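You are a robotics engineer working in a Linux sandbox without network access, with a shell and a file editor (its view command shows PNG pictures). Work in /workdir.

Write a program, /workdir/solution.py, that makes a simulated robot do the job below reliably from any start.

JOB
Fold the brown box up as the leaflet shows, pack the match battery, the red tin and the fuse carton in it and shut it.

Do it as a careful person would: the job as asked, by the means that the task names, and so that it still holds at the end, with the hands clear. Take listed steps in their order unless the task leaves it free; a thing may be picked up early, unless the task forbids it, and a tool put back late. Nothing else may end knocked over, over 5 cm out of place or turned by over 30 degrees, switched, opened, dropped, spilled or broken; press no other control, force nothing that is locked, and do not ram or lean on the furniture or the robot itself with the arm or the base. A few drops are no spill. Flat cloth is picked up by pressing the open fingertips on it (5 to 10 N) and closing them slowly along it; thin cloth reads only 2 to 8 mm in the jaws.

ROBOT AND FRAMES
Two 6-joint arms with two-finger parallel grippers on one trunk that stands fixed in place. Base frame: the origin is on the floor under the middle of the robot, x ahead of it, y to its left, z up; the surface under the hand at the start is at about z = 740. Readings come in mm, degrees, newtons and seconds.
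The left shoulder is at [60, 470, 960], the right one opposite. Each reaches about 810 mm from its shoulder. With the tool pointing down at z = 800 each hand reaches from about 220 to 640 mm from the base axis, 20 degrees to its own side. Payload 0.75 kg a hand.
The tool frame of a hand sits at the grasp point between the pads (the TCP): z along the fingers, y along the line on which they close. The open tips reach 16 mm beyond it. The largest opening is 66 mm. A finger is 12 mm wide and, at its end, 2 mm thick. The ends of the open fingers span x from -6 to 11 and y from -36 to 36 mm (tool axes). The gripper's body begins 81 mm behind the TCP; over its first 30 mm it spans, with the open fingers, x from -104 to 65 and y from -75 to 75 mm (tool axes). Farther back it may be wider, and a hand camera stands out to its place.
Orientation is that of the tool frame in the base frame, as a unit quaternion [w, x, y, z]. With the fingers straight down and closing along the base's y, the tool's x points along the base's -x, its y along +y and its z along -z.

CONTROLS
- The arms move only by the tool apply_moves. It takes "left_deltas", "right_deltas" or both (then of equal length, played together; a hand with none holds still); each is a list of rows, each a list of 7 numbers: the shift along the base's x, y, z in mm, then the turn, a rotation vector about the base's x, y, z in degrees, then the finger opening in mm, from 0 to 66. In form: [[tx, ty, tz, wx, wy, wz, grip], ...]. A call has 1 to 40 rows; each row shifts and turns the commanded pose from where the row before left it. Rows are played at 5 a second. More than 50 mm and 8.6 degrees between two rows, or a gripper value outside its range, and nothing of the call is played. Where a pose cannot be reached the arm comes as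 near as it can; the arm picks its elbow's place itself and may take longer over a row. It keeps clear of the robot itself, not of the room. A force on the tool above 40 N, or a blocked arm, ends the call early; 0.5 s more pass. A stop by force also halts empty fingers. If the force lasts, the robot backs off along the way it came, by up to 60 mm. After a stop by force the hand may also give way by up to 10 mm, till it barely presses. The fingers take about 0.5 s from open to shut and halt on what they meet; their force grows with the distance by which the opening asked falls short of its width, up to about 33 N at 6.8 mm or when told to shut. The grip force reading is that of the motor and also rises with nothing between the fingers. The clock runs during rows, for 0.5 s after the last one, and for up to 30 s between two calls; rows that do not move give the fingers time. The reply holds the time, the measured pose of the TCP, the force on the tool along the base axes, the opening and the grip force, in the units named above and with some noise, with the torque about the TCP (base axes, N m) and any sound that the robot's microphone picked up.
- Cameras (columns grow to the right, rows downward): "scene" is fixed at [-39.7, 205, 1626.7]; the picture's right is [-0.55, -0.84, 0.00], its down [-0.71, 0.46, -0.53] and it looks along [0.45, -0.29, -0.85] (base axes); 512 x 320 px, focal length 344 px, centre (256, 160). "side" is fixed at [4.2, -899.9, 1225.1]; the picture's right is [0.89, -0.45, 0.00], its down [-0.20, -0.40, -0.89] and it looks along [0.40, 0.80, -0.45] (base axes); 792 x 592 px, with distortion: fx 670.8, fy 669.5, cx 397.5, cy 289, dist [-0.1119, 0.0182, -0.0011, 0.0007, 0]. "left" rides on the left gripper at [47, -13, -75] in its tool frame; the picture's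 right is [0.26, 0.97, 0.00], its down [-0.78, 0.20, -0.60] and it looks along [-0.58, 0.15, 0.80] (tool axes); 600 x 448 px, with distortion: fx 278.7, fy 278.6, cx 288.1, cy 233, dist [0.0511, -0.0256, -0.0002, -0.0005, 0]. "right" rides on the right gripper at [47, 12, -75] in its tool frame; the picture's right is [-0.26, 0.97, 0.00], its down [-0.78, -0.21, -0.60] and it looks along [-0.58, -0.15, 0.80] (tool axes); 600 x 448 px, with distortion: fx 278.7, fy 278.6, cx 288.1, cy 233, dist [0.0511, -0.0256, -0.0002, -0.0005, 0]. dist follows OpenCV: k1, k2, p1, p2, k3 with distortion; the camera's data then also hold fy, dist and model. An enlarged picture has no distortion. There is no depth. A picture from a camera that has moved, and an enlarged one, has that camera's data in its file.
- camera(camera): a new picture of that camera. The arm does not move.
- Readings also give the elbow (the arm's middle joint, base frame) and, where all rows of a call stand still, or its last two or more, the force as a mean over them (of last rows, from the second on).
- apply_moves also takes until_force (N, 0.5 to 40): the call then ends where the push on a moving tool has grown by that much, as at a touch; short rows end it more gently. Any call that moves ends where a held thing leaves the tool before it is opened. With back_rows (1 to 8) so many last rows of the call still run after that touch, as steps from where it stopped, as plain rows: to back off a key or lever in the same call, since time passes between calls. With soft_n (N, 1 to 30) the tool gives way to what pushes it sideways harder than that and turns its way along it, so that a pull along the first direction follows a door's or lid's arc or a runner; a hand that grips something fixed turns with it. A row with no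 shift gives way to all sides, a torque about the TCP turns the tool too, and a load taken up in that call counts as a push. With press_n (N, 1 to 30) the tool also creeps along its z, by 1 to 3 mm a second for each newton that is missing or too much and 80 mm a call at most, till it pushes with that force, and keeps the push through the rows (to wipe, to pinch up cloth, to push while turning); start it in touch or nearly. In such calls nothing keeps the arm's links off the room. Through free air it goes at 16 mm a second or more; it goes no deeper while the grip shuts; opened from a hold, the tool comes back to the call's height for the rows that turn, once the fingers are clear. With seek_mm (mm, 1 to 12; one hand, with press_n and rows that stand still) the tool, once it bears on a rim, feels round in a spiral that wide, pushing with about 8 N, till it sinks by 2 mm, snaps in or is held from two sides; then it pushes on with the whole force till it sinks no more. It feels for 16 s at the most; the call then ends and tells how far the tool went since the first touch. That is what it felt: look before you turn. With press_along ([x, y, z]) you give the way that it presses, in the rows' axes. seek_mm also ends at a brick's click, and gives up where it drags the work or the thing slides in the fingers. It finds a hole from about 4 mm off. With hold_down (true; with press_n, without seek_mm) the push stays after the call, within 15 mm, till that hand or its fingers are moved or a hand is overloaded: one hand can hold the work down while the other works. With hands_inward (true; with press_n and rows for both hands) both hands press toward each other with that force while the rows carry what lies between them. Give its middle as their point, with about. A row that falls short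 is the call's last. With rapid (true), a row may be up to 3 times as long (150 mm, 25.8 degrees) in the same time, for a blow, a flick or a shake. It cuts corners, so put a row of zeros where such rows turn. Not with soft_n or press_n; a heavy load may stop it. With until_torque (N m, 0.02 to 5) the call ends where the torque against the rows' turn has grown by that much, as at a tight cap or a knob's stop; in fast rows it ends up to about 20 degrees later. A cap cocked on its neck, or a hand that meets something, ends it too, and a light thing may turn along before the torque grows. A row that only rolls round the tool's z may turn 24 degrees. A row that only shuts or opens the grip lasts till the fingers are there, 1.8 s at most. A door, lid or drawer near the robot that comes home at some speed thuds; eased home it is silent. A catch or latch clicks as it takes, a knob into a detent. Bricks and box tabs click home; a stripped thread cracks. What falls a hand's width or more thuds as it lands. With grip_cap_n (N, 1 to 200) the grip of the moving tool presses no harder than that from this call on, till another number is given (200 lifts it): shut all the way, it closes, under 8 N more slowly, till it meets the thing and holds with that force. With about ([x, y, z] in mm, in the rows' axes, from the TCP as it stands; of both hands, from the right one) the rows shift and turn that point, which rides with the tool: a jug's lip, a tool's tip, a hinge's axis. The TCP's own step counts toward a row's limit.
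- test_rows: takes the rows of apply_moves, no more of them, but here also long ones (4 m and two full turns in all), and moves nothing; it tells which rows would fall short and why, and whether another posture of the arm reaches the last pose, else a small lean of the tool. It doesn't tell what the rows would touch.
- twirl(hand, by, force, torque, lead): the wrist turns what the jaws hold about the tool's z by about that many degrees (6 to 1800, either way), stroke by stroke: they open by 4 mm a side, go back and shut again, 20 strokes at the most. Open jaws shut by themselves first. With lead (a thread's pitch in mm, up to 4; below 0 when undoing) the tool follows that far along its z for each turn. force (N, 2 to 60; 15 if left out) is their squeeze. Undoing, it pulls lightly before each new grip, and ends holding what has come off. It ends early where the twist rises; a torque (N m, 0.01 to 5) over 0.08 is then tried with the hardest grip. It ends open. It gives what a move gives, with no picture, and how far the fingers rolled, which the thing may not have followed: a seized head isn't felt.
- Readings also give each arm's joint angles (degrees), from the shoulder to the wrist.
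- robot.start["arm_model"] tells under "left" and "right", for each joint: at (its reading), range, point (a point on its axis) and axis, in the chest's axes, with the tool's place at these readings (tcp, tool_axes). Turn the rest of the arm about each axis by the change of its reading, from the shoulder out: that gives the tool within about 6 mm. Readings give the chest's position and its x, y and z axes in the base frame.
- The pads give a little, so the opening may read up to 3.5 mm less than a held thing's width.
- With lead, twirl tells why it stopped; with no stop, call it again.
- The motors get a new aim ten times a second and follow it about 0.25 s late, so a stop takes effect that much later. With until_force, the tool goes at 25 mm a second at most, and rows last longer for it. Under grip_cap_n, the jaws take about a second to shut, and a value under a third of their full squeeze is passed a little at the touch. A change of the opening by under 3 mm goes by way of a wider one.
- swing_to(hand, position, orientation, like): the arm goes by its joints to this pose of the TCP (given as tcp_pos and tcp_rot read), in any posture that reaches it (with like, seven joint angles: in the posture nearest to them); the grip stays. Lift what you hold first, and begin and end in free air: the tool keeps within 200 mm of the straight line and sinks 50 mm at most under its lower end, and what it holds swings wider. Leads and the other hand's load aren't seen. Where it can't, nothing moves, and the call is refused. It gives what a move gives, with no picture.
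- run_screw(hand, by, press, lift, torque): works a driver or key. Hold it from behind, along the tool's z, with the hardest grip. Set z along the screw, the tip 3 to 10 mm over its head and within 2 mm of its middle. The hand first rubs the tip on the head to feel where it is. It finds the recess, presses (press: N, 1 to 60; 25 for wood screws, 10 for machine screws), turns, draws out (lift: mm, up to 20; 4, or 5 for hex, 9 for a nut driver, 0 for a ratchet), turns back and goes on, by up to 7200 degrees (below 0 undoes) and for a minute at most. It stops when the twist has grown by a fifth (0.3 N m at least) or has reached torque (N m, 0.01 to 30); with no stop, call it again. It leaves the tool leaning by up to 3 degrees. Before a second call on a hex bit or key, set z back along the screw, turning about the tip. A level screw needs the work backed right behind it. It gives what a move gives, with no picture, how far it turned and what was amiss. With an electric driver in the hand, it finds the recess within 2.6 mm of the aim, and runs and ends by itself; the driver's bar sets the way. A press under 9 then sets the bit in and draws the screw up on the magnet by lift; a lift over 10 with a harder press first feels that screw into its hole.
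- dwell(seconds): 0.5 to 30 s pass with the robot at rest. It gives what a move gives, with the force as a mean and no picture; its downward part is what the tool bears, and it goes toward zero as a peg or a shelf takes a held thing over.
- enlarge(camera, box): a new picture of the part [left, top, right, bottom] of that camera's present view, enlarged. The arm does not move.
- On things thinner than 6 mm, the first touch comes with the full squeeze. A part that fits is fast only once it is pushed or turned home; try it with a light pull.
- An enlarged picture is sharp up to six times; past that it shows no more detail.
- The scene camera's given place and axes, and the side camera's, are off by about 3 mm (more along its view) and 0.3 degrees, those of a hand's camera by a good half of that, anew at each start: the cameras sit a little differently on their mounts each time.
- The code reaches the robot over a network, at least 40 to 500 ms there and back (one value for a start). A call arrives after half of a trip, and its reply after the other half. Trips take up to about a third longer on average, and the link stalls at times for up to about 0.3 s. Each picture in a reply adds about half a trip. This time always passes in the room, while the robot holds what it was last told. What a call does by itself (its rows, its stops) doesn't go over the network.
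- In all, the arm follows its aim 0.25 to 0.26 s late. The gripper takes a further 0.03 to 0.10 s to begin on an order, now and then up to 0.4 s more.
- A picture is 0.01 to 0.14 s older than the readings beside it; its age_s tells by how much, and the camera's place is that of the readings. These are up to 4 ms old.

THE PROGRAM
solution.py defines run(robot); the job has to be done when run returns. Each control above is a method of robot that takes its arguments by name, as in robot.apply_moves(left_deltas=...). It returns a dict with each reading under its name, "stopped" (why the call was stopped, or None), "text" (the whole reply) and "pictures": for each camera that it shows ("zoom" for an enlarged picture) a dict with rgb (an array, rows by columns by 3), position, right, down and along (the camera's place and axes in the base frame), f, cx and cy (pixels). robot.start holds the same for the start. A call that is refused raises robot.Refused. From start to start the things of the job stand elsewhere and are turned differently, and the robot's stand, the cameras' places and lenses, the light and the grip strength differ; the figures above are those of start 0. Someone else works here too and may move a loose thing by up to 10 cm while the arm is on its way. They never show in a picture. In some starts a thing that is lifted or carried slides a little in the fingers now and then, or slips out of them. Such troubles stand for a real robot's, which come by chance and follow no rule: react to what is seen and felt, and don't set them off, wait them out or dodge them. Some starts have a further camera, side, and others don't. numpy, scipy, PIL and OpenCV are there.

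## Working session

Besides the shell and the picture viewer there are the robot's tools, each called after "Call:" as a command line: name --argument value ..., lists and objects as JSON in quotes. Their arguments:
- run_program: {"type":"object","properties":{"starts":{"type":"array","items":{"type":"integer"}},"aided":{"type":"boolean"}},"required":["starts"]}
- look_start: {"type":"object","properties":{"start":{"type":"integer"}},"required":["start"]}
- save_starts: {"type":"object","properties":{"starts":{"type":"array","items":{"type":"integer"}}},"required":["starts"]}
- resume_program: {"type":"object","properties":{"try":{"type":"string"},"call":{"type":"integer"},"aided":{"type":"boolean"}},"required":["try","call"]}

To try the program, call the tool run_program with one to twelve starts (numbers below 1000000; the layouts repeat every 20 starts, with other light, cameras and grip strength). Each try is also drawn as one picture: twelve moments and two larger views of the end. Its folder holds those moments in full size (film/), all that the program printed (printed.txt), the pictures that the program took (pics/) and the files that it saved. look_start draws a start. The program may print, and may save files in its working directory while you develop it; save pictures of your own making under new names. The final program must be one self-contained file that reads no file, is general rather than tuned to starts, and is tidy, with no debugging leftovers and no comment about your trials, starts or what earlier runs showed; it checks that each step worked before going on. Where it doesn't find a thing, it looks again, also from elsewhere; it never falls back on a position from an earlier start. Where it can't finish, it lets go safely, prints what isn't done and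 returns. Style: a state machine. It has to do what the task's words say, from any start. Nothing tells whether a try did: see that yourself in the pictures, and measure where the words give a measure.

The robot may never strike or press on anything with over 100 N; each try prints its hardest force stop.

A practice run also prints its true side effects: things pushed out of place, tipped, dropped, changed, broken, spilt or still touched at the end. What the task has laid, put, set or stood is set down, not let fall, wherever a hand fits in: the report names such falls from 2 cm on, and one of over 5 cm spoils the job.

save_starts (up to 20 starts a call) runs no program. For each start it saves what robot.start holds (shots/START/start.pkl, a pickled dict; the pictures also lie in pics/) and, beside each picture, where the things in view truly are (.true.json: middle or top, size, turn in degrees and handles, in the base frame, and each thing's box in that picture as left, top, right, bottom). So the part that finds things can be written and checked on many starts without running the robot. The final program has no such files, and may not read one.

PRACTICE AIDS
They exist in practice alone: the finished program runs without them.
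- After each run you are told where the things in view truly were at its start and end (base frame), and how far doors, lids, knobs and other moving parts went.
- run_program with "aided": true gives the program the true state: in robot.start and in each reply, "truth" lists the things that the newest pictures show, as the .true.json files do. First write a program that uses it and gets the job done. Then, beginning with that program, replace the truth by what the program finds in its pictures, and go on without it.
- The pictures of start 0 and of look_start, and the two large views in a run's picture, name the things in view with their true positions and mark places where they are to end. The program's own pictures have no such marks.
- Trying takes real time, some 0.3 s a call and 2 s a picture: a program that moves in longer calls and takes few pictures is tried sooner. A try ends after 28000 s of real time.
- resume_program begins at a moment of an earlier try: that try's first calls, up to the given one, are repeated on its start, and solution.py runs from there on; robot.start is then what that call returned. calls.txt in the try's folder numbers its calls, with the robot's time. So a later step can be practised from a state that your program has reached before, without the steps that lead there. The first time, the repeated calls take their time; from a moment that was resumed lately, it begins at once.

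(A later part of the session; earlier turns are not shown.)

```bash
cd /workdir; cat src/g_job.py; cat src/z_dev.py
```

```text
# ---------------------------------------------------------------- the job

class State(Enum):
    FIND = "find the blank"
    MAKE_ROOM = "make room for folding"
    FAR_SIDE = "raise the far side wall"
    NEAR_SIDE = "raise the near side wall"
    EARS = "turn the four ears in"
    CREASE_INNER = "crease the inner wall"
    FRONT = "roll the front wall over and lock it"
    FAR_WING = "raise the far wing"
    NEAR_WING = "raise the near wing"
    FLAP = "raise the flap"
    PACK = "pack the battery, the tin and the carton"
    SHUT = "shut the lid"
    DONE = "done"


MOST_TRIES = {State.MAKE_ROOM: 12, State.PACK: 16}
USUAL_TRIES = 8

# Where the box must stand (x, y, yaw, and how exactly) for the hands to reach what they work on.
FAR_STATION, NEAR_STATION, EAR_STATION = (335, -200, 0, 10), (408, -230, 0, 10), (375, -230, 0, 10)
FRONT_STATION, FAR_WING_STATION, NEAR_WING_STATION = (368, 0, -5, 10), (368, 0, -5, 22), (372, 40, 8, 10)
LID_STATION = (360, 48, 8, 22)
WORK_ZONE = (560, 215)       # the box and the hands need the table short of this x and y
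EASY_REACH = 550             # from the shoulder, with the fingers straight down
PARKING = [vec(x, 268, TABLE) for x in range(270, 531, 10)]
FLOOR_MIDDLE, FLOOR_HALF = vec(0, -3), vec(101.5, 80)      # of the folded box, inside
RESTING = {"left": vec(290, 340, TABLE + 190), "right": vec(290, -480, TABLE + 190)}
SIDE_SQUASH, WING_SQUASH = (164, 24), (175, 18)            # how far and how hard they are pressed over
SIDES = ("near side", "far side")
EARS = ("near back ear", "far back ear", "far front ear", "near front ear")

# To learn a hand's errors: where on the blank it looks, from which side, how far off and how high,
# and how the picture is turned.
LEARNING_VIEWS = [(-70, 0, 40, 380, 0), (60, 70, 140, 300, 55), (-200, 70, 120, 240, 80),
                  (-70, 0, 240, 280, -80), (-200, -70, 140, 300, -50), (100, -70, 120, 230, -20),
                  (-70, 180, 60, 330, 30)]


class Job:
    """Each state is the method of its name, and returns the state that comes next."""

    def __init__(self, robot):
        self.link = Link(robot)
        self.left, self.right = self.link.left, self.link.right
        self.sight = Sight(self.link)
        self.box = Box(vec(370, -130, TABLE), 0)
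        self.tries = Counter()    # of each state
        self.bends = Counter()    # how often each panel has been bent over
        self.seen_by = []         # the hands that have seen the box since it was last touched
        self.loose = []           # the panels that were worked on since then
        self.items = [Item("match battery", (96, 34, 19), "black", (0, -38)),
                      Item("red tin", (50, 50, 22), "red", (-42, 22)),
                      Item("fuse carton", (62, 42, 21), "yellow", (38, 22))]

    def run(self, state=State.FIND):
        setbacks = Trouble, self.link.robot.Refused
        while state is not State.DONE and self.tries[state] < MOST_TRIES.get(state, USUAL_TRIES):
            self.tries[state] += 1
            if checkpoint(self, state): return  #D
            print(f"At {self.link.reply['clock']:.0f} s: {state.value}")
            try:
                state = getattr(self, state.name.lower())()
            except setbacks as setback:
                say("TROUBLE", setback)  #D
                print(f"Setback: {setback}")
                self.seen_by = []
                with suppress(*setbacks):
                    self.let_go()
        with suppress(*setbacks):
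            self.let_go()
            self.rest(self.left)
            self.rest(self.right)
        if state is State.DONE:
            print("The box is folded, packed and shut.")
        else:
            print("Not done: " + "; ".join(step.value for step in list(State)[list(State).index(state):-1]))

    # ------------------------------------------------------------ what the states share

    def let_go(self):
        for hand in (self.left, self.right):
            if hand.at()[2] < self.link.clear_height - 30 or hand.squeeze > 4:
                hand.let_go(min(OPEN, hand.gap + 22))
                hand.rise(self.link.clear_height)

    def rest(self, hand):
        spot = RESTING[hand.name]
        if norm(hand.at() - spot) > 60:
            hand.travel(spot, hand.easiest(spot, upright(-X)), OPEN)

    def other(self, hand):
        return self.left if hand is self.right else self.right

    def touched(self, *panels, **angles):
        """The box has been handled: it may have shifted, and these panels have moved."""
        self.box = self.box.bent(**angles)
        self.seen_by, self.loose = [], list(dict.fromkeys([*self.loose, *panels, *angles]))

    def survey(self, hand, name, attempt):
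        """Two pictures of the box, from either side of a panel's crease."""
        box, panel = self.box, PANELS[name]
        middle, pivot = box.at(0, -70), box.at(*panel.pivot)
        out = about_z(40 * attempt) @ box.way(*panel.outward)
        eyes = [(middle - 80 * out + 370 * Z, middle), (pivot + 50 * out + 340 * Z, (middle + pivot) / 2)]
        self.rest(self.other(hand))
        return [self.sight.view_from(hand, eye, target, box.way(0, 1)) for eye, target in eyes]

    def look(self, hands, name):
        """Find out how the box stands now, unless these hands have seen that."""
        if all(hand in self.seen_by for hand in hands):
            return
        yaw = self.box.yaw
        for attempt in range(3):
            views = [view for hand in hands for view in self.survey(hand, name, attempt)]
            if "lid" in self.loose:
                box = self.box = self.sight.opened(self.box, views)
            else:
                if attempt:
                    _, self.box = search(self.box.moved(self.box.centre, yaw),
                                         views + self.sight.fixed_views(), 300, range(-72, 73, 6), 8)
                _, box = search(self.box, views, 130, range(-24, 25, 3), 4)
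            box = self.sight.fit(box, views, self.loose)
            keep(self, views, box)  #D
            if box:
                self.box, self.seen_by, self.loose = box, list(hands), []
                self.link.clear_height = np.concatenate(box.corners())[:, 2].max(initial=TABLE + 55) + 30
                return
        raise Trouble("the box is not to be seen")

    def confirmer(self, hand, thing):
        return lambda: self.sight.confirm(hand, thing)

    def slide(self, there):
        """Move the box by a side wall that stands, or else by pressing on it."""
        hand, box = self.right, self.box
        if box.raised > 25:
            self.rest(self.right)
            self.touched()
            lid = Lid(self.link, box)
            lid.hold_box()
            self.box = there
            lid.haul(there)
            return
        self.rest(self.left)
        for name in self.walls:
            for along in (0, 40, -40):
                crease = Crease(hand, box, name, along)
                goal = crease.hauled(box, there, 18, 15 if name == "far side" else 0)
                if all(point[0] > 250 and hand.reaches(point + up * Z, turn, 6) for up in (0, 60)
                       for point, turn in ((crease.line, crease.straight), (goal.point, goal.turn))):
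                    held = crease.pinch(box.angle[name], 18, self.confirmer(hand, box))
                    self.touched()
                    if held:
                        self.box = there
                        hand.move(goal, step=16, swing=3)
                        note('hauled', hand)  #D
                        hand.settle(goal.point, goal.turn, within=4)
                        note('hauled', hand)  #D
                    crease.leave()
                    return
        for v in (-30, 30, -110, -200):
            spot, shift = box.at(0, v, CARD), there.centre - box.centre
            turn = hand.easiest(spot, upright(box.way(1, 0)))
            if hand.reaches(spot, turn, 6) and hand.reaches(spot + shift, turn, 6):
                press_on(hand, spot, turn, 30, 16, self.confirmer(hand, box))
                self.box = box.moved(there.centre, box.yaw)
                self.touched()
                drag(hand, shift, 16)
                return
        raise Trouble("the box lies out of reach")

    @property
    def walls(self):
        """The side walls that stand."""
        return [name for name in SIDES if self.box.angle[name] > 55]

    def bring(self, station, name, hands):
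        """Have the box stand at a station, seen by these hands. The flat blank keeps its turn."""
        self.look(self.seen_by or hands, name)
        x, y, yaw, within = station
        for slack in within * vec(1, 1.5, 2):
            there = (self.box.moved((x, y), yaw) if self.walls
                     else self.box.moved((x, np.clip(self.box.centre[1], y - 100, y)), self.box.yaw))
            if norm(self.box.centre - there.centre) < slack and abs(self.box.yaw - there.yaw) < slack / 2:
                self.look(hands, name)
                return
            self.look([self.right], name)
            self.slide(there)
            self.look(hands, name)
        raise Trouble("the box does not slide")

    def stand(self, name, station, wanted, squash=None, overbend=True):
        """Fold a panel up and press it over. Tells whether it keeps the wanted angle.

        A little less will do where the card has sprung back several times.
        """
        enough = wanted - 2 * max(0, self.bends[name] - 1)
        self.look(self.seen_by or [self.right], name)
        if self.box.angle[name] < enough:
            self.bring(station, name, [self.right])
            rest, crease = self.box.angle[name], Crease(self.right, self.box, name)
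            crease.land(rest, self.confirmer(self.right, self.box))
            self.touched(name)
            if (rest >= LYING or crease.break_in()) and crease.stand_up(rest < LYING):
                self.touched(**{name: enough + 6})
                if overbend:
                    crease.overbend(47, .5)
                if squash:
                    crease.squash(*squash)
                self.bends[name] += 1
            crease.leave()
            self.look([self.right], name)
        return self.box.angle[name] >= enough

    def scan_items(self, items, attempt):
        """Look for items over the whole table."""
        self.rest(self.right)
        across = about_z(25 * attempt) @ Y
        views = [self.sight.view_from(self.left, vec(x, y, TABLE + 370), vec(x + 50, y - 30, TABLE), across)
                 for x, y in ((270, 200 - 100 * attempt), (460, 200 - 100 * attempt))]
        views += self.sight.fixed_views()
        for item in items:
            item.centre, item.yaw = vec(430, 130, TABLE), 0
            score, found = search(item, views, 330, [0] if item.round else range(0, 180, 15), 4)
            item.centre, item.yaw = found.centre, found.yaw
            say("scan", item.name, "%.2f" % score, item.centre, item.yaw)  #D

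    def spot(self, item, view, radius):
        """Tells whether a view shows an item within a radius of where it was, and notes its place."""
        _, found = search(item, [view], radius, [0] if item.round else range(0, 180, 10), 3)
        found.centre[2] = TABLE + CARD * self.inside(found, 0)
        score, found = search(found, [view], 12, [0] if item.round else range(-8, 9, 2), 1)
        item_note(self, found, score, view)  #D
        if score > .55:
            item.centre, item.yaw = found.centre, wrap(found.yaw, 180)
        return score > .55

    def locate(self, item):
        """Look at an item from close by; glare or a finger may hide it, or it may have been moved."""
        for attempt in range(4):
            if attempt or item.centre is None:
                self.scan_items([item], max(0, attempt - 1))
            self.rest(self.right)
            for offset in (vec(-30, 0, 260), vec(-110, 90, 250)):
                view = self.sight.view_from(self.left, item.centre + offset, item.centre, Y)
                if self.spot(item, view, 130):
                    return
        raise Trouble(f"the {item.name} is not to be seen")

    def inside(self, item, margin):
        """Whether an item lies on the box's floor, by a margin clear of its walls."""
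        corners = self.box.local(item.footprint)[:, :2]
        return bool(np.all(abs(corners - FLOOR_MIDDLE) < FLOOR_HALF - margin))

    def obstacles(self, item):
        """The outlines of the other items, and of the panels that stand."""
        return ([other.footprint for other in self.items if other is not item]
                + [corners for corners in self.box.corners() if corners[:, 2].max() > TABLE + 20])

    def move_item(self, item, turn, spot, yaw, lift):
        if not pick_up(self.left, item, turn, self.confirmer(self.left, item)):
            raise Trouble(f"the {item.name} was missed")
        item.dropped = not carry(self.left, item, turn, spot, yaw, lift)
        if item.dropped:
            item.centre = vec(*self.left.at()[:2], TABLE)
            self.touched()
            self.locate(item)
        else:
            item.centre, item.yaw = spot, yaw

    def draw_item(self, item, spot, most):
        """Draw an item that cannot be gripped toward a spot, by pressing on it."""
        hand, top, way = self.left, item.centre + item.size[2] * Z, (spot - item.centre) * [1, 1, 0]
        shift = way * min(1, most / max(1, norm(way)))
        turn = hand.leaned_to_reach([top, top + 30 * Z], upright(hand.shoulder - top))
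        press_on(hand, top + 4 * Z, turn, 16, 12, self.confirmer(hand, item))
        item.centre, item.dropped = item.centre + shift, False
        self.touched()
        drag(hand, shift, 12)

    def park(self, item):
        """Put an item aside, well within reach."""
        obstacles = self.obstacles(item)
        turn = grasp(self.left, item, obstacles, (0, 8, 16))
        if turn is None:
            self.draw_item(item, np.mean(PARKING, 0), max(30, self.distance(item) - EASY_REACH))
        else:
            merits = [min(clearance(spot, obstacles), 220) - norm(spot - item.centre) / 20
                      for spot in PARKING]
            self.move_item(item, turn, PARKING[np.argmax(merits)], 0, 34)

    def distance(self, item):
        """From the left shoulder, seen from above."""
        return norm((item.centre - self.left.shoulder)[:2])

    # ------------------------------------------------------------ the states

    def find(self):
        """Find the blank, and learn each hand's errors from several pictures of it."""
        self.sight.forget()
        views = self.sight.fixed_views() + [self.sight.picture(hand) for hand in (self.left, self.right)]
        _, box = search(Box(vec(370, -130, TABLE), 0), views, 320, range(-180, 180, 4), 7)
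        views = []
        for hand in (self.left, self.right):
            self.rest(self.other(hand))
            for v, side, distance, height, spin in LEARNING_VIEWS:
                target = box.at(0, v)
                back = about_z(side) @ unit((hand.shoulder - target) * [1, 1, 0])
                views.append(self.sight.view_from(hand, target + distance * back + height * Z, target,
                                                  about_z(spin) @ box.way(0, 1), .01))
        found = self.sight.fit(box, views, reaches=(50, 40, 30, 20, 12, 8, 5, 5))
        keep(self, views, found, box)  #D
        if not found:
            raise Trouble("the blank is not to be seen")
        self.box, self.seen_by = found, [self.left, self.right]
        return State.MAKE_ROOM

    def make_room(self):
        if any(item.centre is None for item in self.items):
            self.bring(FAR_STATION, "far side", [self.right])
            self.scan_items(self.items, 0)
            for item in self.items:
                self.locate(item)
        for item in sorted(self.items, key=self.distance):
            if np.any(np.all(item.footprint[:, :2] < WORK_ZONE, 1)) or self.distance(item) > EASY_REACH + 20:
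                self.locate(item)
                self.park(item)
                return State.MAKE_ROOM
        return State.FAR_SIDE

    def far_side(self):
        done = self.stand("far side", FAR_STATION, 82, SIDE_SQUASH)
        return State.NEAR_SIDE if done else State.FAR_SIDE

    def near_side(self):
        done = self.stand("near side", NEAR_STATION, 82, SIDE_SQUASH)
        return State.EARS if done else State.NEAR_SIDE

    def ears(self):
        self.bring(EAR_STATION, "front", [self.right, self.left])
        ears = [name for name in EARS if self.box.angle[name] < 70]
        if not ears:
            return State.CREASE_INNER
        self.sight.confirm(self.left, self.box)
        pin(self.left, self.box.at(0, 184, CARD), self.box.way(0, -1), 42, OPEN)
        self.touched()
        for name in ears:
            self.box.angle[name] = twist_ear(self.right, self.box, name)
        self.left.let_go()
        done = all(self.box.angle[name] >= 70 for name in EARS)
        return State.CREASE_INNER if done else State.EARS

    def crease_inner(self):
        return State.FRONT if self.stand("inner", EAR_STATION, 33, overbend=False) else State.CREASE_INNER

    def front(self):
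        self.bring(FRONT_STATION, "front", [self.left, self.right])
        roll = Roll(self.link, self.box)
        self.sight.confirm(self.right, self.box)
        pin(self.right, self.box.at(0, -35, CARD), self.box.way(0, 1), 30, 18)
        self.touched(front=50, top=30, inner=75)
        roll.push_up()
        rolled = roll.roll_over()
        self.right.let_go()
        self.right.rise(TABLE + 90)
        if rolled and roll.lock():
            self.box = self.box.bent(front=90, top=80, inner=100, **dict.fromkeys(SIDES, 90))
            self.loose = ["front"]
        self.left.let_go(20, 2)
        self.left.let_go(40, 0)
        self.left.rise(TABLE + 110)
        self.look([self.right], "front")
        return State.FAR_WING if self.box.angle["front"] > 78 else State.FRONT

    def far_wing(self):
        done = self.stand("far wing", FAR_WING_STATION, 87, WING_SQUASH)
        return State.NEAR_WING if done else State.FAR_WING

    def near_wing(self):
        done = self.stand("near wing", NEAR_WING_STATION, 87, WING_SQUASH)
        return State.FLAP if done else State.NEAR_WING

    def flap(self):
        return State.PACK if self.stand("flap", LID_STATION, 58) else State.FLAP

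    def pack(self):
        self.bring(LID_STATION, "base", [self.left])
        for item in self.items:
            if item.dropped or not self.inside(item, 6):
                self.locate(item)
                turn = grasp(self.left, item, self.obstacles(item), (0, 8))
                berth = self.box.at(*item.berth, CARD)
                if turn is not None:
                    self.move_item(item, turn, berth, self.box.yaw, 70)
                elif self.inside(item, -6):
                    self.draw_item(item, berth, 30)
                else:
                    self.park(item)
                return State.PACK
        self.touched()
        self.look([self.right, self.left], "base")
        view = self.sight.view_from(self.left, self.box.at(-20, 20, 300), self.box.centre, self.box.way(0, 1))
        for item in self.items:
            if not self.spot(item, view, 90):
                self.locate(item)
        return State.SHUT if all(self.inside(item, 6) for item in self.items) else State.PACK

    def shut(self):
        self.look([self.right, self.left], "base")
        if self.box.raised < 150:
            self.bring(LID_STATION, "base", [self.right, self.left])
        lid = Lid(self.link, self.box)
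        self.sight.confirm(self.left, self.box)
        self.touched("back", "lid")
        down = lid.close() if self.box.raised < 150 else lid.press_home()
        self.look([self.left], "near side")
        return State.DONE if down and self.box.raised > 171 else State.SHUT


def run(robot):
    Job(robot).run()

import pickle, os, json, sys
np.set_printoptions(precision=1, suppress=True, linewidth=220)
TRUE={'left side':'far side','right side':'near side','left front ear':'far front ear','right front ear':'near front ear','left back ear':'far back ear','right back ear':'near back ear','front wall':'front','wall top':'top','inner wall':'inner','back wall':'back','lid':'lid','left lid wing':'far wing','right lid wing':'near wing','lid flap':'flap'}
OUT=open('dbg.txt','w'); TRACE=open('trace.pkl','wb'); DEV={'n':0,'ang':{},'job':None,'k':0,'last':{}}
def say(*a): print(*a,file=OUT,flush=True)
class Spy:
    def __init__(s,robot): s.r=robot; s.start=robot.start; s.Refused=robot.Refused; s.take(robot.start)
    def take(s,r):
        if 'clock' in r: DEV['clock']=r['clock']
        for t in r.get('truth',[]):
            if t['name'][10:] in TRUE: DEV['ang'][TRUE[t['name'][10:]]]=t['now']
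            else: DEV[t['name']]=t
    def __getattr__(s,k):
        def f(**kw):
            r=getattr(s.r,k)(**kw); DEV['n']+=1; s.take(r)
            j=DEV['job']; TRACE.write(pickle.dumps((DEV['n'],k,kw,{a:b for a,b in r.items() if a not in('pictures','truth','text')},j and [(h.command,h.aim,h.lead,h.strain) for h in (j.left,j.right)]))); TRACE.flush()
            extra=[l for l in r['text'].split('\n') if not l.startswith(('left_','right_','chest','clock','left joints','right joints','stops so far','force stops'))]
            if extra and k=='apply_moves': say('   >>',DEV['n'],' | '.join(extra)[:240])
            return r
        return f
def short(n): return ''.join(w[0] for w in n.split()) if ' ' in n else n
def state(every=False):
    if 'brown box' not in DEV: return ''
    t=DEV['brown box']; a=DEV['ang']; ch={k:v for k,v in a.items() if abs(v-(0 if every else DEV['last'].get(k,0)))>1.5}; DEV['last'].update(ch)
    return ' '.join(f'{short(k)}:{v:.0f}' for k,v in ch.items())+f" | {t['centre'][0]:.0f} {t['centre'][1]:.0f} {t['yaw']%360-180:.0f}"+(f" tilt {t['tilt']}" if t['tilt'] else '')
def note(tag,hand,tool=TIP):
    b=DEV['job'].box; say(DEV['n'],DEV.get('clock'),hand.name[0].upper(),tag,b.local(hand.at(tool)),'F',(hand.force@about_z(b.yaw)).round(),'g',hand.gap,hand.squeeze,state(),*(['load',hand.load()] if LOAD else []))
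def crease_note(s,tag):
    h=s.hand; g=h.gap; M=np.array([s.out,s.axis,Z]); z=h.pose[1][:,2]; H=s.line
    say(DEV['n'],DEV.get('clock'),' ',tag,'in',(M@(h.at(s.inner(g))-H))[::2],'out',(M@(h.at(s.outer(g))-H))[::2],'phi %.0f'%atan2(z@s.out,-z[2]),'F',(M@h.force).round(),'g',g,h.squeeze,state())
Crease.note=crease_note
def slim(v): return dict(rgb=cv2.imencode('.png',v.rgb)[1],hand=v.hand and v.hand.name,**{k:getattr(v,k,None) for k in('focal','middle','distortion','place','axes','joints')})
def keep(job,views,box,guess=None):
    DEV['k']+=1; g=guess or job.box
    pickle.dump(dict(views=[slim(v) for v in views],box=box and vars(box),guess=vars(g),loose=job.loose,errors=[h.errors for h in job.sight.hands],doubt=job.sight.doubt,truth=(DEV.get('brown box'),dict(DEV['ang']))),open(f"look{DEV['k']:02d}.pkl",'wb'))
    say(DEV['n'],DEV.get('clock'),f"LOOK {DEV['k']}",'FAILED' if not box else ' '.join(f'{short(k)}:{v:.0f}' for k,v in box.angle.items() if v)+f' | {box.centre[0]:.1f} {box.centre[1]:.1f} {box.yaw:.1f}','  TRUE',state(True))
    if guess: say('  L',job.left.errors,'\n  R',job.right.errors)
def item_note(job,it,score,view):
    t=DEV.get(it.name); DEV['k']+=1; pickle.dump(dict(views=[slim(view)],item=vars(it),errors=[h.errors for h in job.sight.hands]),open(f"item{DEV['k']:02d}.pkl",'wb'))
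    say(DEV['n'],'SPOT',DEV['k'],it.name,'%.2f'%score,it.centre,'%.0f'%wrap(it.yaw,180),*(['TRUE',t['centre'],wrap(t['yaw']+90*('batt' in it.name),180),t.get('tilt')] if t else []))
def checkpoint(job,state):
    say('=====',DEV['n'],DEV.get('clock'),state.name)
    pickle.dump(dict(state=state.name,box=vars(job.box),seen=[h.name for h in job.seen_by],loose=job.loose,items=[vars(i) for i in job.items],errors=[h.errors for h in job.sight.hands],doubt=job.sight.doubt,clear=job.link.clear_height,mount=[(job.sight.mount[h].place,job.sight.mount[h].axes) for h in job.sight.hands],cams=list(job.link.robot.start['pictures'])),open(f"cp{DEV['n']+BASE:04d}.pkl",'wb'))
    DEV.setdefault('tries',Counter())[state.name]+=1
    return state.name==STOP or (CAP and DEV['tries'][state.name]>{'MAKE_ROOM':10,'PACK':9}.get(state.name,CAP))
def dev_fail(what):
    if FAILS and FAILS[0][0]==what:
        FAILS[0][1]-=1
        if FAILS[0][1]==0: say('FORCED',FAILS.pop(0)); return True
MISAIM=0; FAILS=[]; BASE=0; LOAD=False; CAP=6; STOP=None; RESUME=None
def run(robot):
    global BASE,RESUME
    if isinstance(RESUME,dict): RESUME=RESUME[min(RESUME,key=lambda c:abs(c-robot.start['clock']))]
    spy=Spy(robot); state=State.FIND
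    if RESUME:
        BASE=RESUME[1]; C=pickle.load(open(f'/workdir/runs/{RESUME[0]}/cp{BASE:04d}.pkl','rb')); S=pickle.load(open(f"/workdir/runs/{RESUME[0]}/start.pkl",'rb'))
        r=spy.dwell(seconds=.5) if 'left_tcp_pos' not in robot.start else robot.start
        spy.start={**S,**{k:v for k,v in r.items() if k!='pictures'}}
    pickle.dump({k:v for k,v in spy.start.items()},open('start.pkl','wb'))
    job=DEV['job']=Job(spy)
    if RESUME:
        state=State[C['state']]; job.box=Box(**C['box']); job.seen_by=[getattr(job,n) for n in C['seen']]; job.loose=C['loose']
        for i,d in zip(job.items,C['items']): i.centre,i.yaw=d['centre'],d['yaw']
        job.left.errors,job.right.errors=C['errors']; job.sight.doubt=C['doubt']; job.link.clear_height=C['clear']
        for h,m in zip(job.sight.hands,C['mount']): job.sight.mount[h].place,job.sight.mount[h].axes=m
    job.run(state)
```

```bash
cd /workdir; cat src/e_fold.py; cat src/b_blank.py
```

```text
# ---------------------------------------------------------------- folding

FRONT = ("front", "top", "inner")
LYING = 30.0      # below this angle only friction can lift a panel's edge


class Crease:
    """One hand at a panel whose parent lies flat on the table.

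    The inner fingertip stands in the crease and holds the parent down, while the hand rolls
    about it and the outer finger takes the panel's edge along. The card springs back after
    each roll, but less far, so that the next bite is deeper.
    """

    def __init__(self, hand, box, name, along=0.0):
        panel = PANELS[name]
        self.hand, self.length = hand, panel.length
        self.out = box.way(*panel.outward)
        self.axis = np.cross(Z, self.out)
        self.line = box.at(*panel.pivot, CARD) + along * self.axis
        self.straight = hand.easiest(self.line + self.out * self.length / 2, upright(self.axis))
        self.side = np.sign(self.straight[:, 1] @ self.out)
        self.table = box.centre[2]

    def turn(self, roll):
        return turn_by(-roll * self.axis) @ self.straight

    def inner(self, gap):
        return TIP - self.side * (gap / 2 + 2) * Y

    def outer(self, gap):
        return TIP + self.side * gap / 2 * Y

    @property
    def anchor(self):
        return self.hand.at(self.inner(self.hand.gap))

    def roll(self, angle, press, drag=0, twist=0, grip=None, swing=2, **options):
        goal = Goal(self.anchor, self.turn(angle), grip, -press * Z - drag * self.out,
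                    -twist * self.axis, self.inner(self.hand.gap))
        done = self.hand.bear(goal, swing=swing, **options)
        self.note("roll")  #D
        return done

    def spread(self, gap, press, **options):
        """Open or close the fingers while the inner tip stays where it stands."""
        count = int(np.ceil(abs(gap - self.hand.gap) / 9))
        gaps = np.linspace(self.hand.gap, gap, count + 1)[1:]
        done = self.hand.bear(*[Goal(self.anchor, None, g, -press * Z, tool=self.inner(g))
                                for g in gaps], **options)
        self.note("spread")  #D
        return done

    def land(self, rest, confirm):
        """Stand the inner tip on the parent, with the outer one over the table beyond the edge."""
        hand, reach = self.hand, self.length * cos(rest)
        gap = min(OPEN, reach + 22)
        flat, inner, outer = -atan2(CARD, gap), self.inner(gap), self.outer(gap)
        spot = self.line - (gap + 4 - reach) / 2 * self.out
        turn = self.turn(flat - 2.5 if rest < LYING else flat + 2.5)
        hand.travel(spot + 60 * Z, turn, gap, inner)
        confirm()
        hand.settle(spot + 9 * Z, turn, inner)
        if rest < LYING:
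            hand.push(Goal(spot + 2 * Z, tool=inner), Goal(force=-14 * Z, tool=outer, rows=2))
            self.table = hand.at(outer)[2]
            self.note("table")  #D
        hand.push(Goal(spot, self.turn(flat + 2.5), tool=inner, rows=2),
                  Goal(force=-14 * Z, tool=inner, rows=2))
        hand.bear(Goal(self.anchor, self.turn(flat + 2.5), force=-14 * Z, tool=inner, rows=2))
        self.note("landed")  #D

    def holds_edge(self, gap):
        return self.hand.gap > gap - 9 and self.hand.squeeze > 5

    def break_in(self, top=50):
        """The first roll, from the flat, where friction alone holds the edge."""
        hand, gap, wide = self.hand, self.length - 2.5, self.hand.gap
        drop = self.anchor[2] - self.table - .3
        flat = -atan2(CARD - .3, gap) - atan2(drop - CARD + .3, wide)
        lowered = 2.5 - atan2(CARD, wide)
        for _ in range(3):
            above = hand.at(self.outer(wide))[2] - self.table
            if above > .8:
                lowered -= atan2(above, wide)
                hand.push(Goal(None, self.turn(lowered), None, -14 * Z, tool=self.inner(wide)))
                self.note("lowered")  #D
        lowered -= atan2(CARD, gap) - atan2(CARD, wide)
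        hand.push(Goal(None, self.turn(lowered), gap, -14 * Z, bearing=self.inner(gap), rows=2))
        self.note("bite")  #D
        if hand.gap > self.length + .5:
            eased = Goal(force=-6 * Z, bearing=self.inner(gap))
            hand.push(eased, eased)
            self.note("eased")  #D
        self.roll(flat, 26, drag=3)
        self.roll(flat + 2, 26, drag=4, twist=.1, grip=gap - 12, grip_cap_n=15)
        self.roll(flat + 9.5, 26, drag=7, twist=.3, swing=1.5)
        if self.holds_edge(gap):
            self.roll(22, 26, drag=7, twist=.4, swing=1.6, grip_cap_n=22)
        if self.holds_edge(gap):
            self.roll(top, 22, drag=5, twist=.3, swing=3)
        return self.holds_edge(gap)

    def let_back(self):
        """Let the panel spring back, and stand astride it again."""
        self.spread(self.length + 7, 14, grip_cap_n=FULL_GRIP)
        self.roll(-1, 14, swing=5)

    def stand_up(self, bitten):
        """From astride a panel that stands off the table to a deep pinch on it."""
        hand, steep = self.hand, self.length * cos(44) - 4
        if bitten:
            self.let_back()
        for _ in range(3):
            self.spread(steep, 18, grip_cap_n=20)
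            if hand.gap < steep + 2.5:
                self.spread(0, 10, grip_cap_n=26)
                hand.push(Goal(force=-10 * Z, rows=2))
                self.note("pinch")  #D
                if hand.gap < 12:
                    return hand.pinches
            self.roll(49, 18, drag=3, twist=.3, grip=hand.gap - 8, swing=3.5, grip_cap_n=18)
            self.let_back()
        return False

    def overbend(self, roll, seconds):
        """With a deep pinch, bend the panel past the upright and bring it back."""
        hand, height = self.hand, 6
        foot = hand.at()
        hand.push(Goal(foot, grip=12), grip_cap_n=FULL_GRIP)
        hand.push(Goal(foot + height * Z, self.turn(0)), Goal(grip=0, rows=2), friction=True)
        self.note("deep")  #D
        foot = hand.at() - height * Z

        def bent(angle, **load):
            return Goal(foot + height * (cos(angle) * Z - sin(angle) * self.out), self.turn(angle),
                        **load)

        hand.push(*[bent(roll * part, force=-3 * Z, torque=-.3 * self.axis)
                    for part in (.25, .5, .75, 1)], swing=4, friction=True)
        hand.stay(seconds)
        self.note("over")  #D
        hand.push(*[bent(roll * part) for part in (.66, .33, 0)], friction=True)
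        self.note("back")  #D

    def squash(self, angle, force):
        """From astride the upright panel, stand the inner tip well inside and press the panel over."""
        hand, inset, wide = self.hand, self.length + 2, self.inner(OPEN)
        foot = vec(*hand.at()[:2], self.line[2])
        spot = foot - inset * self.out
        hand.bear(Goal(foot + 7 * Z, self.turn(0), rows=2), Goal(grip=OPEN, rows=3),
                  grip_cap_n=FULL_GRIP)
        hand.move(Goal(spot + 6 * Z, self.turn(2), tool=wide, rows=2))
        hand.push(Goal(spot, tool=wide), Goal(force=-18 * Z, tool=wide, rows=2))
        self.note("wide")  #D
        anchor = self.anchor
        hinge = anchor + (inset - 2) * self.out - CARD / 2 * Z

        def on_panel(a, radius=None):
            radius = radius or inset * sin(min(a - 85, 44))
            return (hinge + radius * (cos(a) * self.out + sin(a) * Z)
                    + CARD / 2 * (sin(a) * self.out - cos(a) * Z))

        def anchored(a, press=18, rows=1):
            span = on_panel(a) - anchor
            gap = norm(span) - 2
            return Goal(anchor, self.turn(max(2, atan2(span[2], span @ self.out))), gap, -press * Z,
                        tool=self.inner(gap), rows=rows)

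        hand.bear(Goal(anchor, None, 58, -18 * Z, tool=self.inner(58)),
                  *[anchored(a) for a in (95, 110, 120, 130)], swing=4, persist=True)
        self.note("130")  #D
        hand.push(*[anchored(a, force, 2) for a in (137, 144, 151)], persist=True)
        self.note("151")  #D
        hinge = hinge + (hand.at(self.outer(hand.gap)) - on_panel(151)) * [1, 1, 0]
        hand.push(*[Goal(on_panel(a), self.turn(1.1 * (177 - a)), 22, -force * Z, tool=self.outer(22), rows=2)
                    for a in np.arange(158, angle + 1, 5.6)], swing=4, persist=True)
        self.note("squashed")  #D
        hand.bear(*[Goal(on_panel(a, 32), self.turn(roll), 16, tool=self.outer(16), rows=2)
                    for a, roll in ((135, 36), (115, 20), (95, 3))], persist=True)
        self.note("back")  #D

    def pinch(self, rest, height, confirm=lambda: None):
        """Take hold of a panel that stands, which also sets it upright."""
        hand, lean = self.hand, self.length * cos(rest) / 2 * self.out
        hand.travel(self.line + lean + 70 * Z, self.turn(0), 50)
        confirm()
        hand.settle(self.line + lean + 58 * Z, self.turn(0), within=4)
        hand.move(Goal(self.line + lean + height * Z), Goal(self.line + height * Z, grip=20),
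                  Goal(grip=0, rows=2), step=20)
        self.note("pinched")  #D
        return hand.pinches

    def hauled(self, box, there, height, lean):
        """The goal for a pinch on this wall that draws the box to another place."""
        point = self.line + height * (cos(lean) * Z - sin(lean) * self.out)
        return Goal(there.at(*box.local(point)), about_z(there.yaw - box.yaw) @ self.turn(lean))

    def leave(self):
        self.hand.let_go(max(44, self.hand.gap), 2)
        self.hand.rise(self.line[2] + 75)
        self.note("left")  #D


def twist_ear(hand, box, name, most=164):
    """Pinch an ear from above and swing it in, well past the square. Tells the angle that it keeps."""
    across, along = np.sign(PANELS[name].pivot)
    radius, height, rest = 48, 30, box.angle[name]
    hinge = box.at(102.5 * across, 83 * along, height)

    def swung(angle, flip, lift=0, **more):
        way = box.way(-across * sin(angle), along * cos(angle))
        return Goal(hinge + radius * way + lift * Z, upright(flip * way), **more)

    def winding(flip):
        goals = [swung(angle, flip) for angle in np.linspace(-6, most, 10)]
        return abs(np.unwrap([hand.solve(goal.point, goal.turn)[5] for goal in goals], period=360)).max()

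    def holds():
        return hand.pinches and hand.gap < CARD + 1.5

    flip = min((1, -1), key=winding)
    first = swung(rest - 4, flip)
    hand.travel(first.point + 32 * Z, first.turn, 44)
    hand.settle(first.point + 28 * Z, first.turn, within=3)
    hand.move(first, step=14)
    hand.settle(first.point, first.turn, within=4)
    hand.push(Goal(grip=20), Goal(grip=0, rows=2))
    note("held", hand)  #D
    angle = rest
    for stop in (80, 125, most):
        if holds() and stop > angle:
            rest = max(rest, .7 * (angle - 24))
            hand.move(*[swung(a, flip, 2) for a in np.linspace(angle, stop, 6)[1:]], swing=7.5)
            angle = stop
            note("twisted", hand)  #D
    if holds():
        rest = 88
        hand.move(*[swung(a, flip, 1) for a in (135, 120, 105, 92)], swing=7.5)
    hand.move(Goal(grip=22, rows=2))
    hand.rise(hinge[2] + 45)
    note("let go", hand)  #D
    return rest


def press_on(hand, spot, turn, gap, force, confirm=lambda: None):
    """Stand both fingertips on a spot and press."""
    hand.travel(spot + 30 * Z - 35 * turn[:, 2], turn, gap)
    confirm()
    hand.settle(spot + 12 * Z, turn, within=3)
    hand.push(Goal(spot + Z), Goal(force=-force * Z, rows=2))
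    note("pressed", hand)  #D


def pin(hand, spot, toward, lean, gap):
    press_on(hand, spot, leaning(upright(toward), toward, lean), gap, 20)


def drag(hand, shift, force):
    """Draw the thing that the fingertips press on along the table."""
    first, turn = hand.at(), hand.actual(hand.aim)[1]
    stages = int(np.ceil(norm(shift) / 70))
    for part in [*(np.arange(stages) + 1) / stages, 1]:
        here = hand.at()
        way = (first + shift * part - here) * [1, 1, 0]
        if norm(way) > 5:
            push = force * (.4 * unit(way) - Z)
            hand.bear(Goal(here, force=push, rows=2), Goal(here + way, turn, force=push),
                      step=10, friction=True)
            note("dragged", hand)  #D
    hand.bear(Goal(hand.at(), force=-.6 * force * Z, rows=2))
    hand.let_go()
    hand.rise(first[2] + 65)


@dataclass
class Tread:
    """Fingertips that press on the narrow top of the doubled wall; `out` points across it."""
    hand: Hand
    spot: np.ndarray
    turn: np.ndarray
    gap: float
    out: np.ndarray

    @property
    def stands(self):
        return self.hand.at()[2] > TABLE + 46

    def step_on(self):
        self.hand.move(Goal(self.spot + 22 * Z, self.turn, self.gap, rows=3))
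        self.hand.settle(self.spot + 8 * Z, self.turn)
        note("over the top", self.hand)  #D
        self.hand.push(Goal(self.spot, rows=2))

    def press(self, force):
        """Fingers that slide off are set on again, nearer the other edge."""
        hand = self.hand
        for _ in range(3):
            hand.bear(Goal(vec(*self.spot[:2], hand.at()[2]), self.turn, force=-25 * Z, rows=2))
            if self.stands:
                hand.push(Goal(force=-force * Z), Goal(force=-force * Z, rows=2))
            note(f"press {force}", hand)  #D
            if self.stands:
                return
            say("   SLID OFF")  #D
            self.spot = self.spot + 4 * np.sign((self.spot - hand.at()) @ self.out) * self.out
            hand.bear(Goal(hand.at() + 3 * Z, rows=2))
            hand.rise(self.spot[2] + 22)
            self.step_on()


class Roll:
    """The left hand rolls the front wall over the ears, and the right one presses its tabs home."""

    ALONG = 52
    # The angles of the front, top and inner wall, the outer finger's height, the push down and inward.
    # The front wall stays short of upright until the inner one has drawn the side walls in by their ears.
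    WAY_OVER = [((72, 4, 60), 44, 0, 1), ((80, 6, 62), 41, 0, 2), ((83, 7, 72), 38, 0, 1),
                ((83, 9, 91), 33, 5, 0), ((83, 12, 104), 25, 8, 0), ((83, 14, 114), 16, 12, 0),
                ((85, 16, 120), 14, 12, 1), ((87, 24, 123), 14, 11, 1), ((89, 35, 124), 14, 9, 1),
                ((90, 47, 123), 14, 7, 1), ((90, 58, 122), 14, 6, 0)]

    def __init__(self, link, box):
        self.link, self.left, self.right, self.box = link, link.left, link.right, box
        self.out = box.way(0, 1)
        self.straight = self.left.easiest(box.at(0, 86, 20), upright(box.way(1, 0)))
        self.side = np.sign(self.straight[:, 1] @ self.out)

    def on(self, angles, name, v):
        return self.box.bent(**dict(zip(FRONT, angles))).on(name, self.ALONG, v, 0)

    def bearing(self, angles):
        """Where the finger nearer the box's middle bears on the inner wall.

        While it alone lifts the front wall, it grips only if it bears near the crease.
        """
        return self.on(angles, "inner", np.interp(angles[0], (60, 70, 90), (170, 187, 185)))

    def pushing(self, angles, lean, gap, force=(0, 0, 0), rows=1):
        return Goal(self.bearing(angles), leaning(self.straight, -self.out, lean), gap,
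                    force, tool=TIP - self.side * gap / 2 * Y, rows=rows)

    def astride(self, angles, height, down, inward):
        span = self.on(angles, "front", 86.5 + height) - self.bearing(angles)
        gap = norm(span) + np.interp(sum(angles), (180, 200, 215, 240), (0, 2, 2, -2))
        return self.pushing(angles, atan2(-span[2], span @ self.out), gap, -down * Z - inward * self.out, 3)

    def push_up(self):
        """Get under the inner wall from behind, and push the front wall up by it."""
        hand, rest = self.left, vec(*[self.box.angle[name] for name in FRONT])

        def lean(angles):
            return np.clip(176 - sum(angles), 12, 42)

        first, slope = self.pushing(rest, lean(rest), 0), max(90, rest.sum())
        behind = first.point + 18 * (sin(slope) * self.out - cos(slope) * Z)
        if not hand.travel(behind - 30 * first.turn[:, 2], first.turn, 0, first.tool):
            raise Trouble("the way to the inner wall is blocked")
        hand.settle(behind, first.turn, first.tool, within=2.5)
        note("behind", hand, first.tool)  #D
        hand.move(first, step=5)
        way = [(front, 9, max(rest[1:].sum(), np.interp(front, (0, 13, 32), (58, 77, 90))) - 9)
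               for front in np.linspace(rest[0] + 2, max(59, rest[0] + 6), 12)]
        gaps = np.interp(range(12), (3, 11), (0, OPEN))
        for part in np.split(np.arange(12), 3):
            hand.move(*[self.pushing(way[i], lean(way[i]), gaps[i]) for i in part], step=5, swing=3)
            note("up", hand, self.pushing(way[0], 0, hand.gap).tool); say("     plan", np.round(way[part[-1]]), self.box.local(self.bearing(way[part[-1]])))  #D
        hand.move(self.pushing(way[-1], 42, OPEN), swing=4)
        note("behind the front", hand, self.pushing(way[0], 0, hand.gap).tool)  #D

    def roll_over(self):
        """Tells whether the fingers close on the doubled wall."""
        for goal in self.WAY_OVER:
            self.left.push(self.astride(*goal), persist=True)
            note("roll", self.left, self.pushing(goal[0], 0, self.left.gap).tool); say("     plan", goal, self.box.local(self.astride(*goal).point))  #D
        self.left.push(Goal(grip=0, rows=3))
        note("rolled", self.left)  #D
        return 4 < self.left.gap < 14

    def lock(self):
        """Tells whether the tabs clicked home."""
        left, right, clicks = self.left, self.right, self.link.clicks
        drift = self.box.local(left.at())[1] - 83          # of the wall between the left fingers
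        tread = Tread(right, self.box.at(-86, 83.5 + drift / 2, 57),
                      leaning(upright(self.out), self.out, 20), 10, self.out)
        tread.spot = tread.spot + MISAIM * self.out  #D
        right.move(Goal(self.box.at(-92, -35, 85), tread.turn, tread.gap))
        left.push(Goal(grip=0, rows=5), grip_cap_n=9)
        tread.step_on()
        for force in (36, 42, 46):
            tread.press(force)
            if self.link.clicks == clicks:
                left.bear(Goal(left.at() - 3 * Z, force=-16 * Z, rows=3))
                note("draw", left)  #D
            if self.link.clicks > clicks:
                self.level(tread)
                break
        right.let_go(rise=10)
        right.rise(TABLE + 110)
        return self.link.clicks > clicks

    def level(self, tread):
        """The tabs take a little before the wall's top lies level: the left fingers press on it too."""
        hand = self.left
        tread.press(28)
        spot = vec(*hand.at(TIP - 20 * Z)[:2], TABLE + 55) - 2.5 * self.out
        second = Tread(hand, spot, self.straight, 0, self.out)
        hand.let_go(24, 2)
        hand.rise(spot[2] + 30)
        second.step_on()
        for _ in range(2):
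            second.press(30)
            tread.press(36)
        hand.let_go(rise=10)

# ---------------------------------------------------------------- the blank
# Box frame: u across the box, v toward its front wall, w up from the table.

CARD = 3.0


def mirrored(outline):
    return [(-u, v) for u, v in outline[::-1]]


def symmetric(half):
    return half + mirrored(half)


@dataclass
class Panel:
    parent: str
    pivot: tuple      # a point of its crease on the flat blank
    outward: tuple    # the way that it extends from the crease
    outline: list

    @property
    def length(self):
        """From the pivot straight out to the edge."""
        points = np.array(self.outline) - self.pivot
        out, aside = points @ self.outward, points @ (-self.outward[1], self.outward[0])
        return max(np.interp(0, *zip(*sorted([(aside[i - 1], out[i - 1]), (aside[i], out[i])])))
                   for i in range(len(out)) if aside[i - 1] * aside[i] < 0)


SIDE = [(101.5, -83), (152, -83), (152, 83), (101.5, 83)]
FRONT_EAR = [(104.5, 83), (150, 83), (150, 124), (140.3, 143.5), (104.5, 143.5)]
BACK_EAR = [(104.5, -83), (104.5, -141), (140.3, -141), (150, -121.5), (150, -83)]
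WING = [(97, -295), (139.3, -277.5), (139.3, -190.5), (131, -174), (124, -162), (114, -151),
        (104, -144.5), (97, -143.5)]
PANELS = {
    "base": Panel(None, (0, 0), (0, 1), symmetric([(101.5, -86.5), (101.5, 86.5)])),
    "far side": Panel("base", (101.5, 0), (1, 0), SIDE),
    "near side": Panel("base", (-101.5, 0), (-1, 0), mirrored(SIDE)),
    "far front ear": Panel("far side", (127, 83), (0, 1), FRONT_EAR),
    "near front ear": Panel("near side", (-127, 83), (0, 1), mirrored(FRONT_EAR)),
    "far back ear": Panel("far side", (127, -83), (0, -1), BACK_EAR),
    "near back ear": Panel("near side", (-127, -83), (0, -1), mirrored(BACK_EAR)),
    "front": Panel("base", (0, 86.5), (0, 1), symmetric([(102.5, 86.5), (102.5, 137.5)])),
    "top": Panel("front", (0, 137.5), (0, 1), symmetric([(98.5, 137.5), (98.5, 144.4)])),
    "inner": Panel("top", (0, 144.4), (0, 1), symmetric(
        [(98.5, 144.4), (95.7, 194), (73.5, 194), (71.5, 197.3), (41, 197.3), (39, 194)])),
    "back": Panel("base", (0, -86.5), (0, -1), symmetric([(101.5, -137.6), (101.5, -86.5)])),
    "lid": Panel("back", (0, -137.6), (0, -1), symmetric([(97, -301), (97, -137.6)])),
    "far wing": Panel("lid", (97, -232), (1, 0), WING),
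    "near wing": Panel("lid", (-97, -232), (-1, 0), mirrored(WING)),
    "flap": Panel("lid", (0, -301), (0, -1), symmetric([(80, -344), (91.5, -301)])),
}


@dataclass
class Box:
    centre: np.ndarray    # the middle of the base's underside
    yaw: float
    angle: dict = field(default_factory=lambda: dict.fromkeys(PANELS, 0.0))

    def way(self, u, v, w=0):
        return about_z(self.yaw) @ vec(u, v, w)

    def at(self, u, v, w=0):
        return self.centre + self.way(u, v, w)

    def local(self, point):
        return (point - self.centre) @ about_z(self.yaw)

    def moved(self, centre, yaw):
        return Box(vec(*centre[:2], self.centre[2]), yaw, dict(self.angle))

    def frames(self):
        """For each panel the turn and shift that take the flat blank's points to their places."""
        frames = {"base": (about_z(self.yaw), self.centre)}
        for name, panel in PANELS.items():
            if panel.parent:
                turn, shift = frames[panel.parent]
                pivot = vec(*panel.pivot, CARD / 2)
                fold = turn_by(self.angle[name] * vec(panel.outward[1], -panel.outward[0], 0))
                frames[name] = turn @ fold, shift + turn @ (pivot - fold @ pivot)
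        return frames

    def on(self, name, u, v, w=CARD / 2):
        turn, shift = self.frames()[name]
        return shift + turn @ vec(u, v, w)

    def corners(self):
        """The corners of every panel."""
        return [shift + np.array([(u, v, CARD / 2) for u, v in PANELS[name].outline]) @ turn.T
                for name, (turn, shift) in self.frames().items()]

    @property
    def raised(self):
        """The lid's angle with the table: 180 when it is shut."""
        return self.angle["back"] + self.angle["lid"]

    def bent(self, **angles):
        return Box(self.centre, self.yaw, {**self.angle, **angles})

    @staticmethod
    def shades(view):
        """How much each pixel speaks for lying on the box, and for lying beside it."""
        return view.card - view.mat, view.mat - view.card


# ---------------------------------------------------------------- the things to pack

@dataclass
class Item:
    name: str
    size: tuple                 # length, width and height
    colour: str
    berth: tuple                # its place in the box
    centre: np.ndarray = None   # the middle of its underside
    yaw: float = 0.0            # the way that its length lies
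    dropped: bool = False       # it slipped from the fingers and has not been set down since

    @property
    def round(self):
        return self.size[0] == self.size[1]

    def moved(self, centre, yaw):
        return replace(self, centre=vec(*centre[:2], self.centre[2]), yaw=yaw)

    @property
    def footprint(self):
        ring = ([level(angle) for angle in range(0, 360, 20)] if self.round
                else [X + Y, Y - X, -X - Y, X - Y])
        return self.centre + (np.array(ring) * self.size / 2) @ about_z(self.yaw).T

    def corners(self):
        """The corners of every face."""
        low = self.footprint
        high = low + self.size[2] * Z
        return [high] + [np.array([low[i - 1], low[i], high[i], high[i - 1]]) for i in range(len(low))]

    def shades(self, view):
        """How much each pixel speaks for lying on the item, and for lying beside it."""
        own, ground = getattr(view, self.colour), view.mat + view.card
        if self.colour == "black":
            ground, labelled = ground * (1 - own), np.maximum(own, .2 * view.plain)
        else:
            labelled = 1.45 * own + .2 * view.plain * (1 - view.black)
        others = (view.red + view.yellow) * (1 - own)
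        return labelled + .65 * view.pale * ground - ground - others, ground - own
```

```bash
cd /workdir; cat my/diag.py my/tl.py my/ed.py; ls runs | tail -30; cat runs/107_start100/printed.txt; ls runs/107_start100; cat runs/107_start101/printed.txt; cat runs/107_start98/printed.txt; nproc
```

```text
def load_job(robot, run_dir, cp):
    spy=Spy(robot); C=pickle.load(open(f'/workdir/runs/{run_dir}/cp{cp:04d}.pkl','rb')); S=pickle.load(open(f"/workdir/runs/{run_dir}/start.pkl",'rb'))
    print(robot.start['text'][-900:])
    r=spy.dwell(seconds=.5)
    spy.start={**S,**{k:v for k,v in r.items() if k!='pictures'}}
    job=DEV['job']=Job(spy); job.box=Box(**C['box'])
    for i,d in zip(job.items,C['items']): i.centre,i.yaw=d['centre'],d['yaw']
    job.left.errors,job.right.errors=C['errors']; job.sight.doubt=C['doubt']; job.link.clear_height=C['clear']
    for h,m in zip(job.sight.hands,C['mount']): job.sight.mount[h].place,job.sight.mount[h].axes=m
    return job
def run(robot):
    job=load_job(robot,'103_start96',534)
    for c in ('left','right','scene'): job.link.robot.camera(camera=c)
    t=DEV['brown box']; job.box=job.box.moved(vec(*t['centre'][:2],TABLE),t['yaw']%360-180)
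    say(state(True))
    note('L',job.left); note('R',job.right)
    for c in ('left','right'): job.link.robot.enlarge(camera=c,box=[180,100,440,300])
import sys,glob,json,re
from PIL import Image, ImageDraw
def pics_by_call(d):
    calls=[l.split() for l in open(d+'/calls.txt')]
    cams=[(int(c[0]),float(c[1])) for c in calls if c[3]=='camera']
    P=sorted([p for p in glob.glob(d+'/pics/*.png') if not p.split('/')[-1].startswith('000')],key=lambda p:int(p.split('/')[-1].split('_')[0]))
    return calls,cams,P
if __name__=='__main__':
    rows=[]
    for d in sys.argv[1:]:
        calls,cams,P=pics_by_call(d); assert len(cams)==len(P),(len(cams),len(P))
        T=[(float(m[1]),m[2]) for m in re.finditer(r'At (\d+) s: (.*)',open(d+'/printed.txt').read())]
        for i,(t,n) in enumerate(T):
            if 'roll the front' in n:
                end=T[i+1][0]; k=max(j for j,c in enumerate(cams) if c[1]<=end+.6)
                j=k-2
                while cams[j+1][0]-cams[j][0]<10: j-=1
                print(d,t,end,'moves from',cams[j][0],'to',cams[j+1][0],cams[j+1][0]-cams[j][0],'last',cams[k][0])
                rows.append((d[-7:]+f' {t:.0f}',P[k-1],P[k]))
    W=Image.new('RGB',(450*4,336*((len(rows)+1)//2)))
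    for i,(n,a,b) in enumerate(rows):
        for j,p in enumerate((a,b)):
            im=Image.open(p).convert('RGB').resize((450,336)); ImageDraw.Draw(im).text((4,4),n,fill=(255,255,0)); W.paste(im,(900*(i%2)+450*j,336*(i//2)))
    W.save('my/front_tries.png')
def sub(f,a,b):
    f='/workdir/src/'+f; s=open(f).read(); assert s.count(a)==1,(f,a,s.count(a)); open(f,'w').write(s.replace(a,b))
def cut(f,a,b,new):
    f='/workdir/src/'+f; s=open(f).read(); assert s.count(a)==1,(f,a,s.count(a)); i=s.index(a); j=s.index(b,i) if b else len(s); open(f,'w').write(s[:i]+new+s[j:])
102_start86
102_start87
102_start88
102_start89
102_start90
102_start91
102_start92
102_start93
102_start94
102_start95
102_start96
102_start97
103_start84
103_start96
103_start97
104_start96
105_start88
106_start96
107_start100
107_start101
107_start102
107_start103
107_start104
107_start105
107_start106
107_start107
107_start108
107_start116
107_start98
107_start99
At 0 s: find the blank
At 58 s: make room for folding
At 108 s: make room for folding
At 128 s: make room for folding
At 147 s: make room for folding
At 147 s: raise the far side wall
Setback: the box is not to be seen
At 237 s: raise the far side wall
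Setback: the box is not to be seen
At 254 s: raise the far side wall
Setback: the box is not to be seen
At 271 s: raise the far side wall
Setback: the box is not to be seen
At 288 s: raise the far side wall
Setback: the box is not to be seen
At 305 s: raise the far side wall
Setback: the box is not to be seen
At 322 s: raise the far side wall
Setback: the box is not to be seen
At 340 s: raise the far side wall
Setback: the box is not to be seen
Not done: raise the far side wall; raise the near side wall; turn the four ears in; crease the inner wall; roll the front wall over and lock it; raise the far wing; raise the near wing; raise the flap; pack the battery, the tin and the carton; shut the lid
calls.txt
film
film.png
pics
printed.txt
solution.py
At 0 s: find the blank
At 55 s: make room for folding
At 109 s: make room for folding
At 131 s: make room for folding
At 131 s: raise the far side wall
At 209 s: raise the near side wall
At 286 s: raise the near side wall
At 329 s: raise the near side wall
At 375 s: turn the four ears in
At 459 s: turn the four ears in
Setback: the box is not to be seen
At 506 s: turn the four ears in
Setback: the box is not to be seen
At 553 s: turn the four ears in
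Setback: the box is not to be seen
At 601 s: turn the four ears in
Setback: the box is not to be seen
At 649 s: turn the four ears in
Setback: the box is not to be seen
At 696 s: turn the four ears in
Setback: the box is not to be seen
At 743 s: turn the four ears in
Setback: the box is not to be seen
Not done: turn the four ears in; crease the inner wall; roll the front wall over and lock it; raise the far wing; raise the near wing; raise the flap; pack the battery, the tin and the carton; shut the lid
At 0 s: find the blank
At 62 s: make room for folding
At 125 s: raise the far side wall
At 212 s: raise the near side wall
At 266 s: raise the near side wall
At 346 s: raise the near side wall
At 410 s: turn the four ears in
At 525 s: turn the four ears in
At 581 s: turn the four ears in
At 632 s: turn the four ears in
At 685 s: turn the four ears in
At 737 s: turn the four ears in
At 788 s: turn the four ears in
At 839 s: turn the four ears in
Not done: turn the four ears in; crease the inner wall; roll the front wall over and lock it; raise the far wing; raise the near wing; raise the flap; pack the battery, the tin and the carton; shut the lid
2
```

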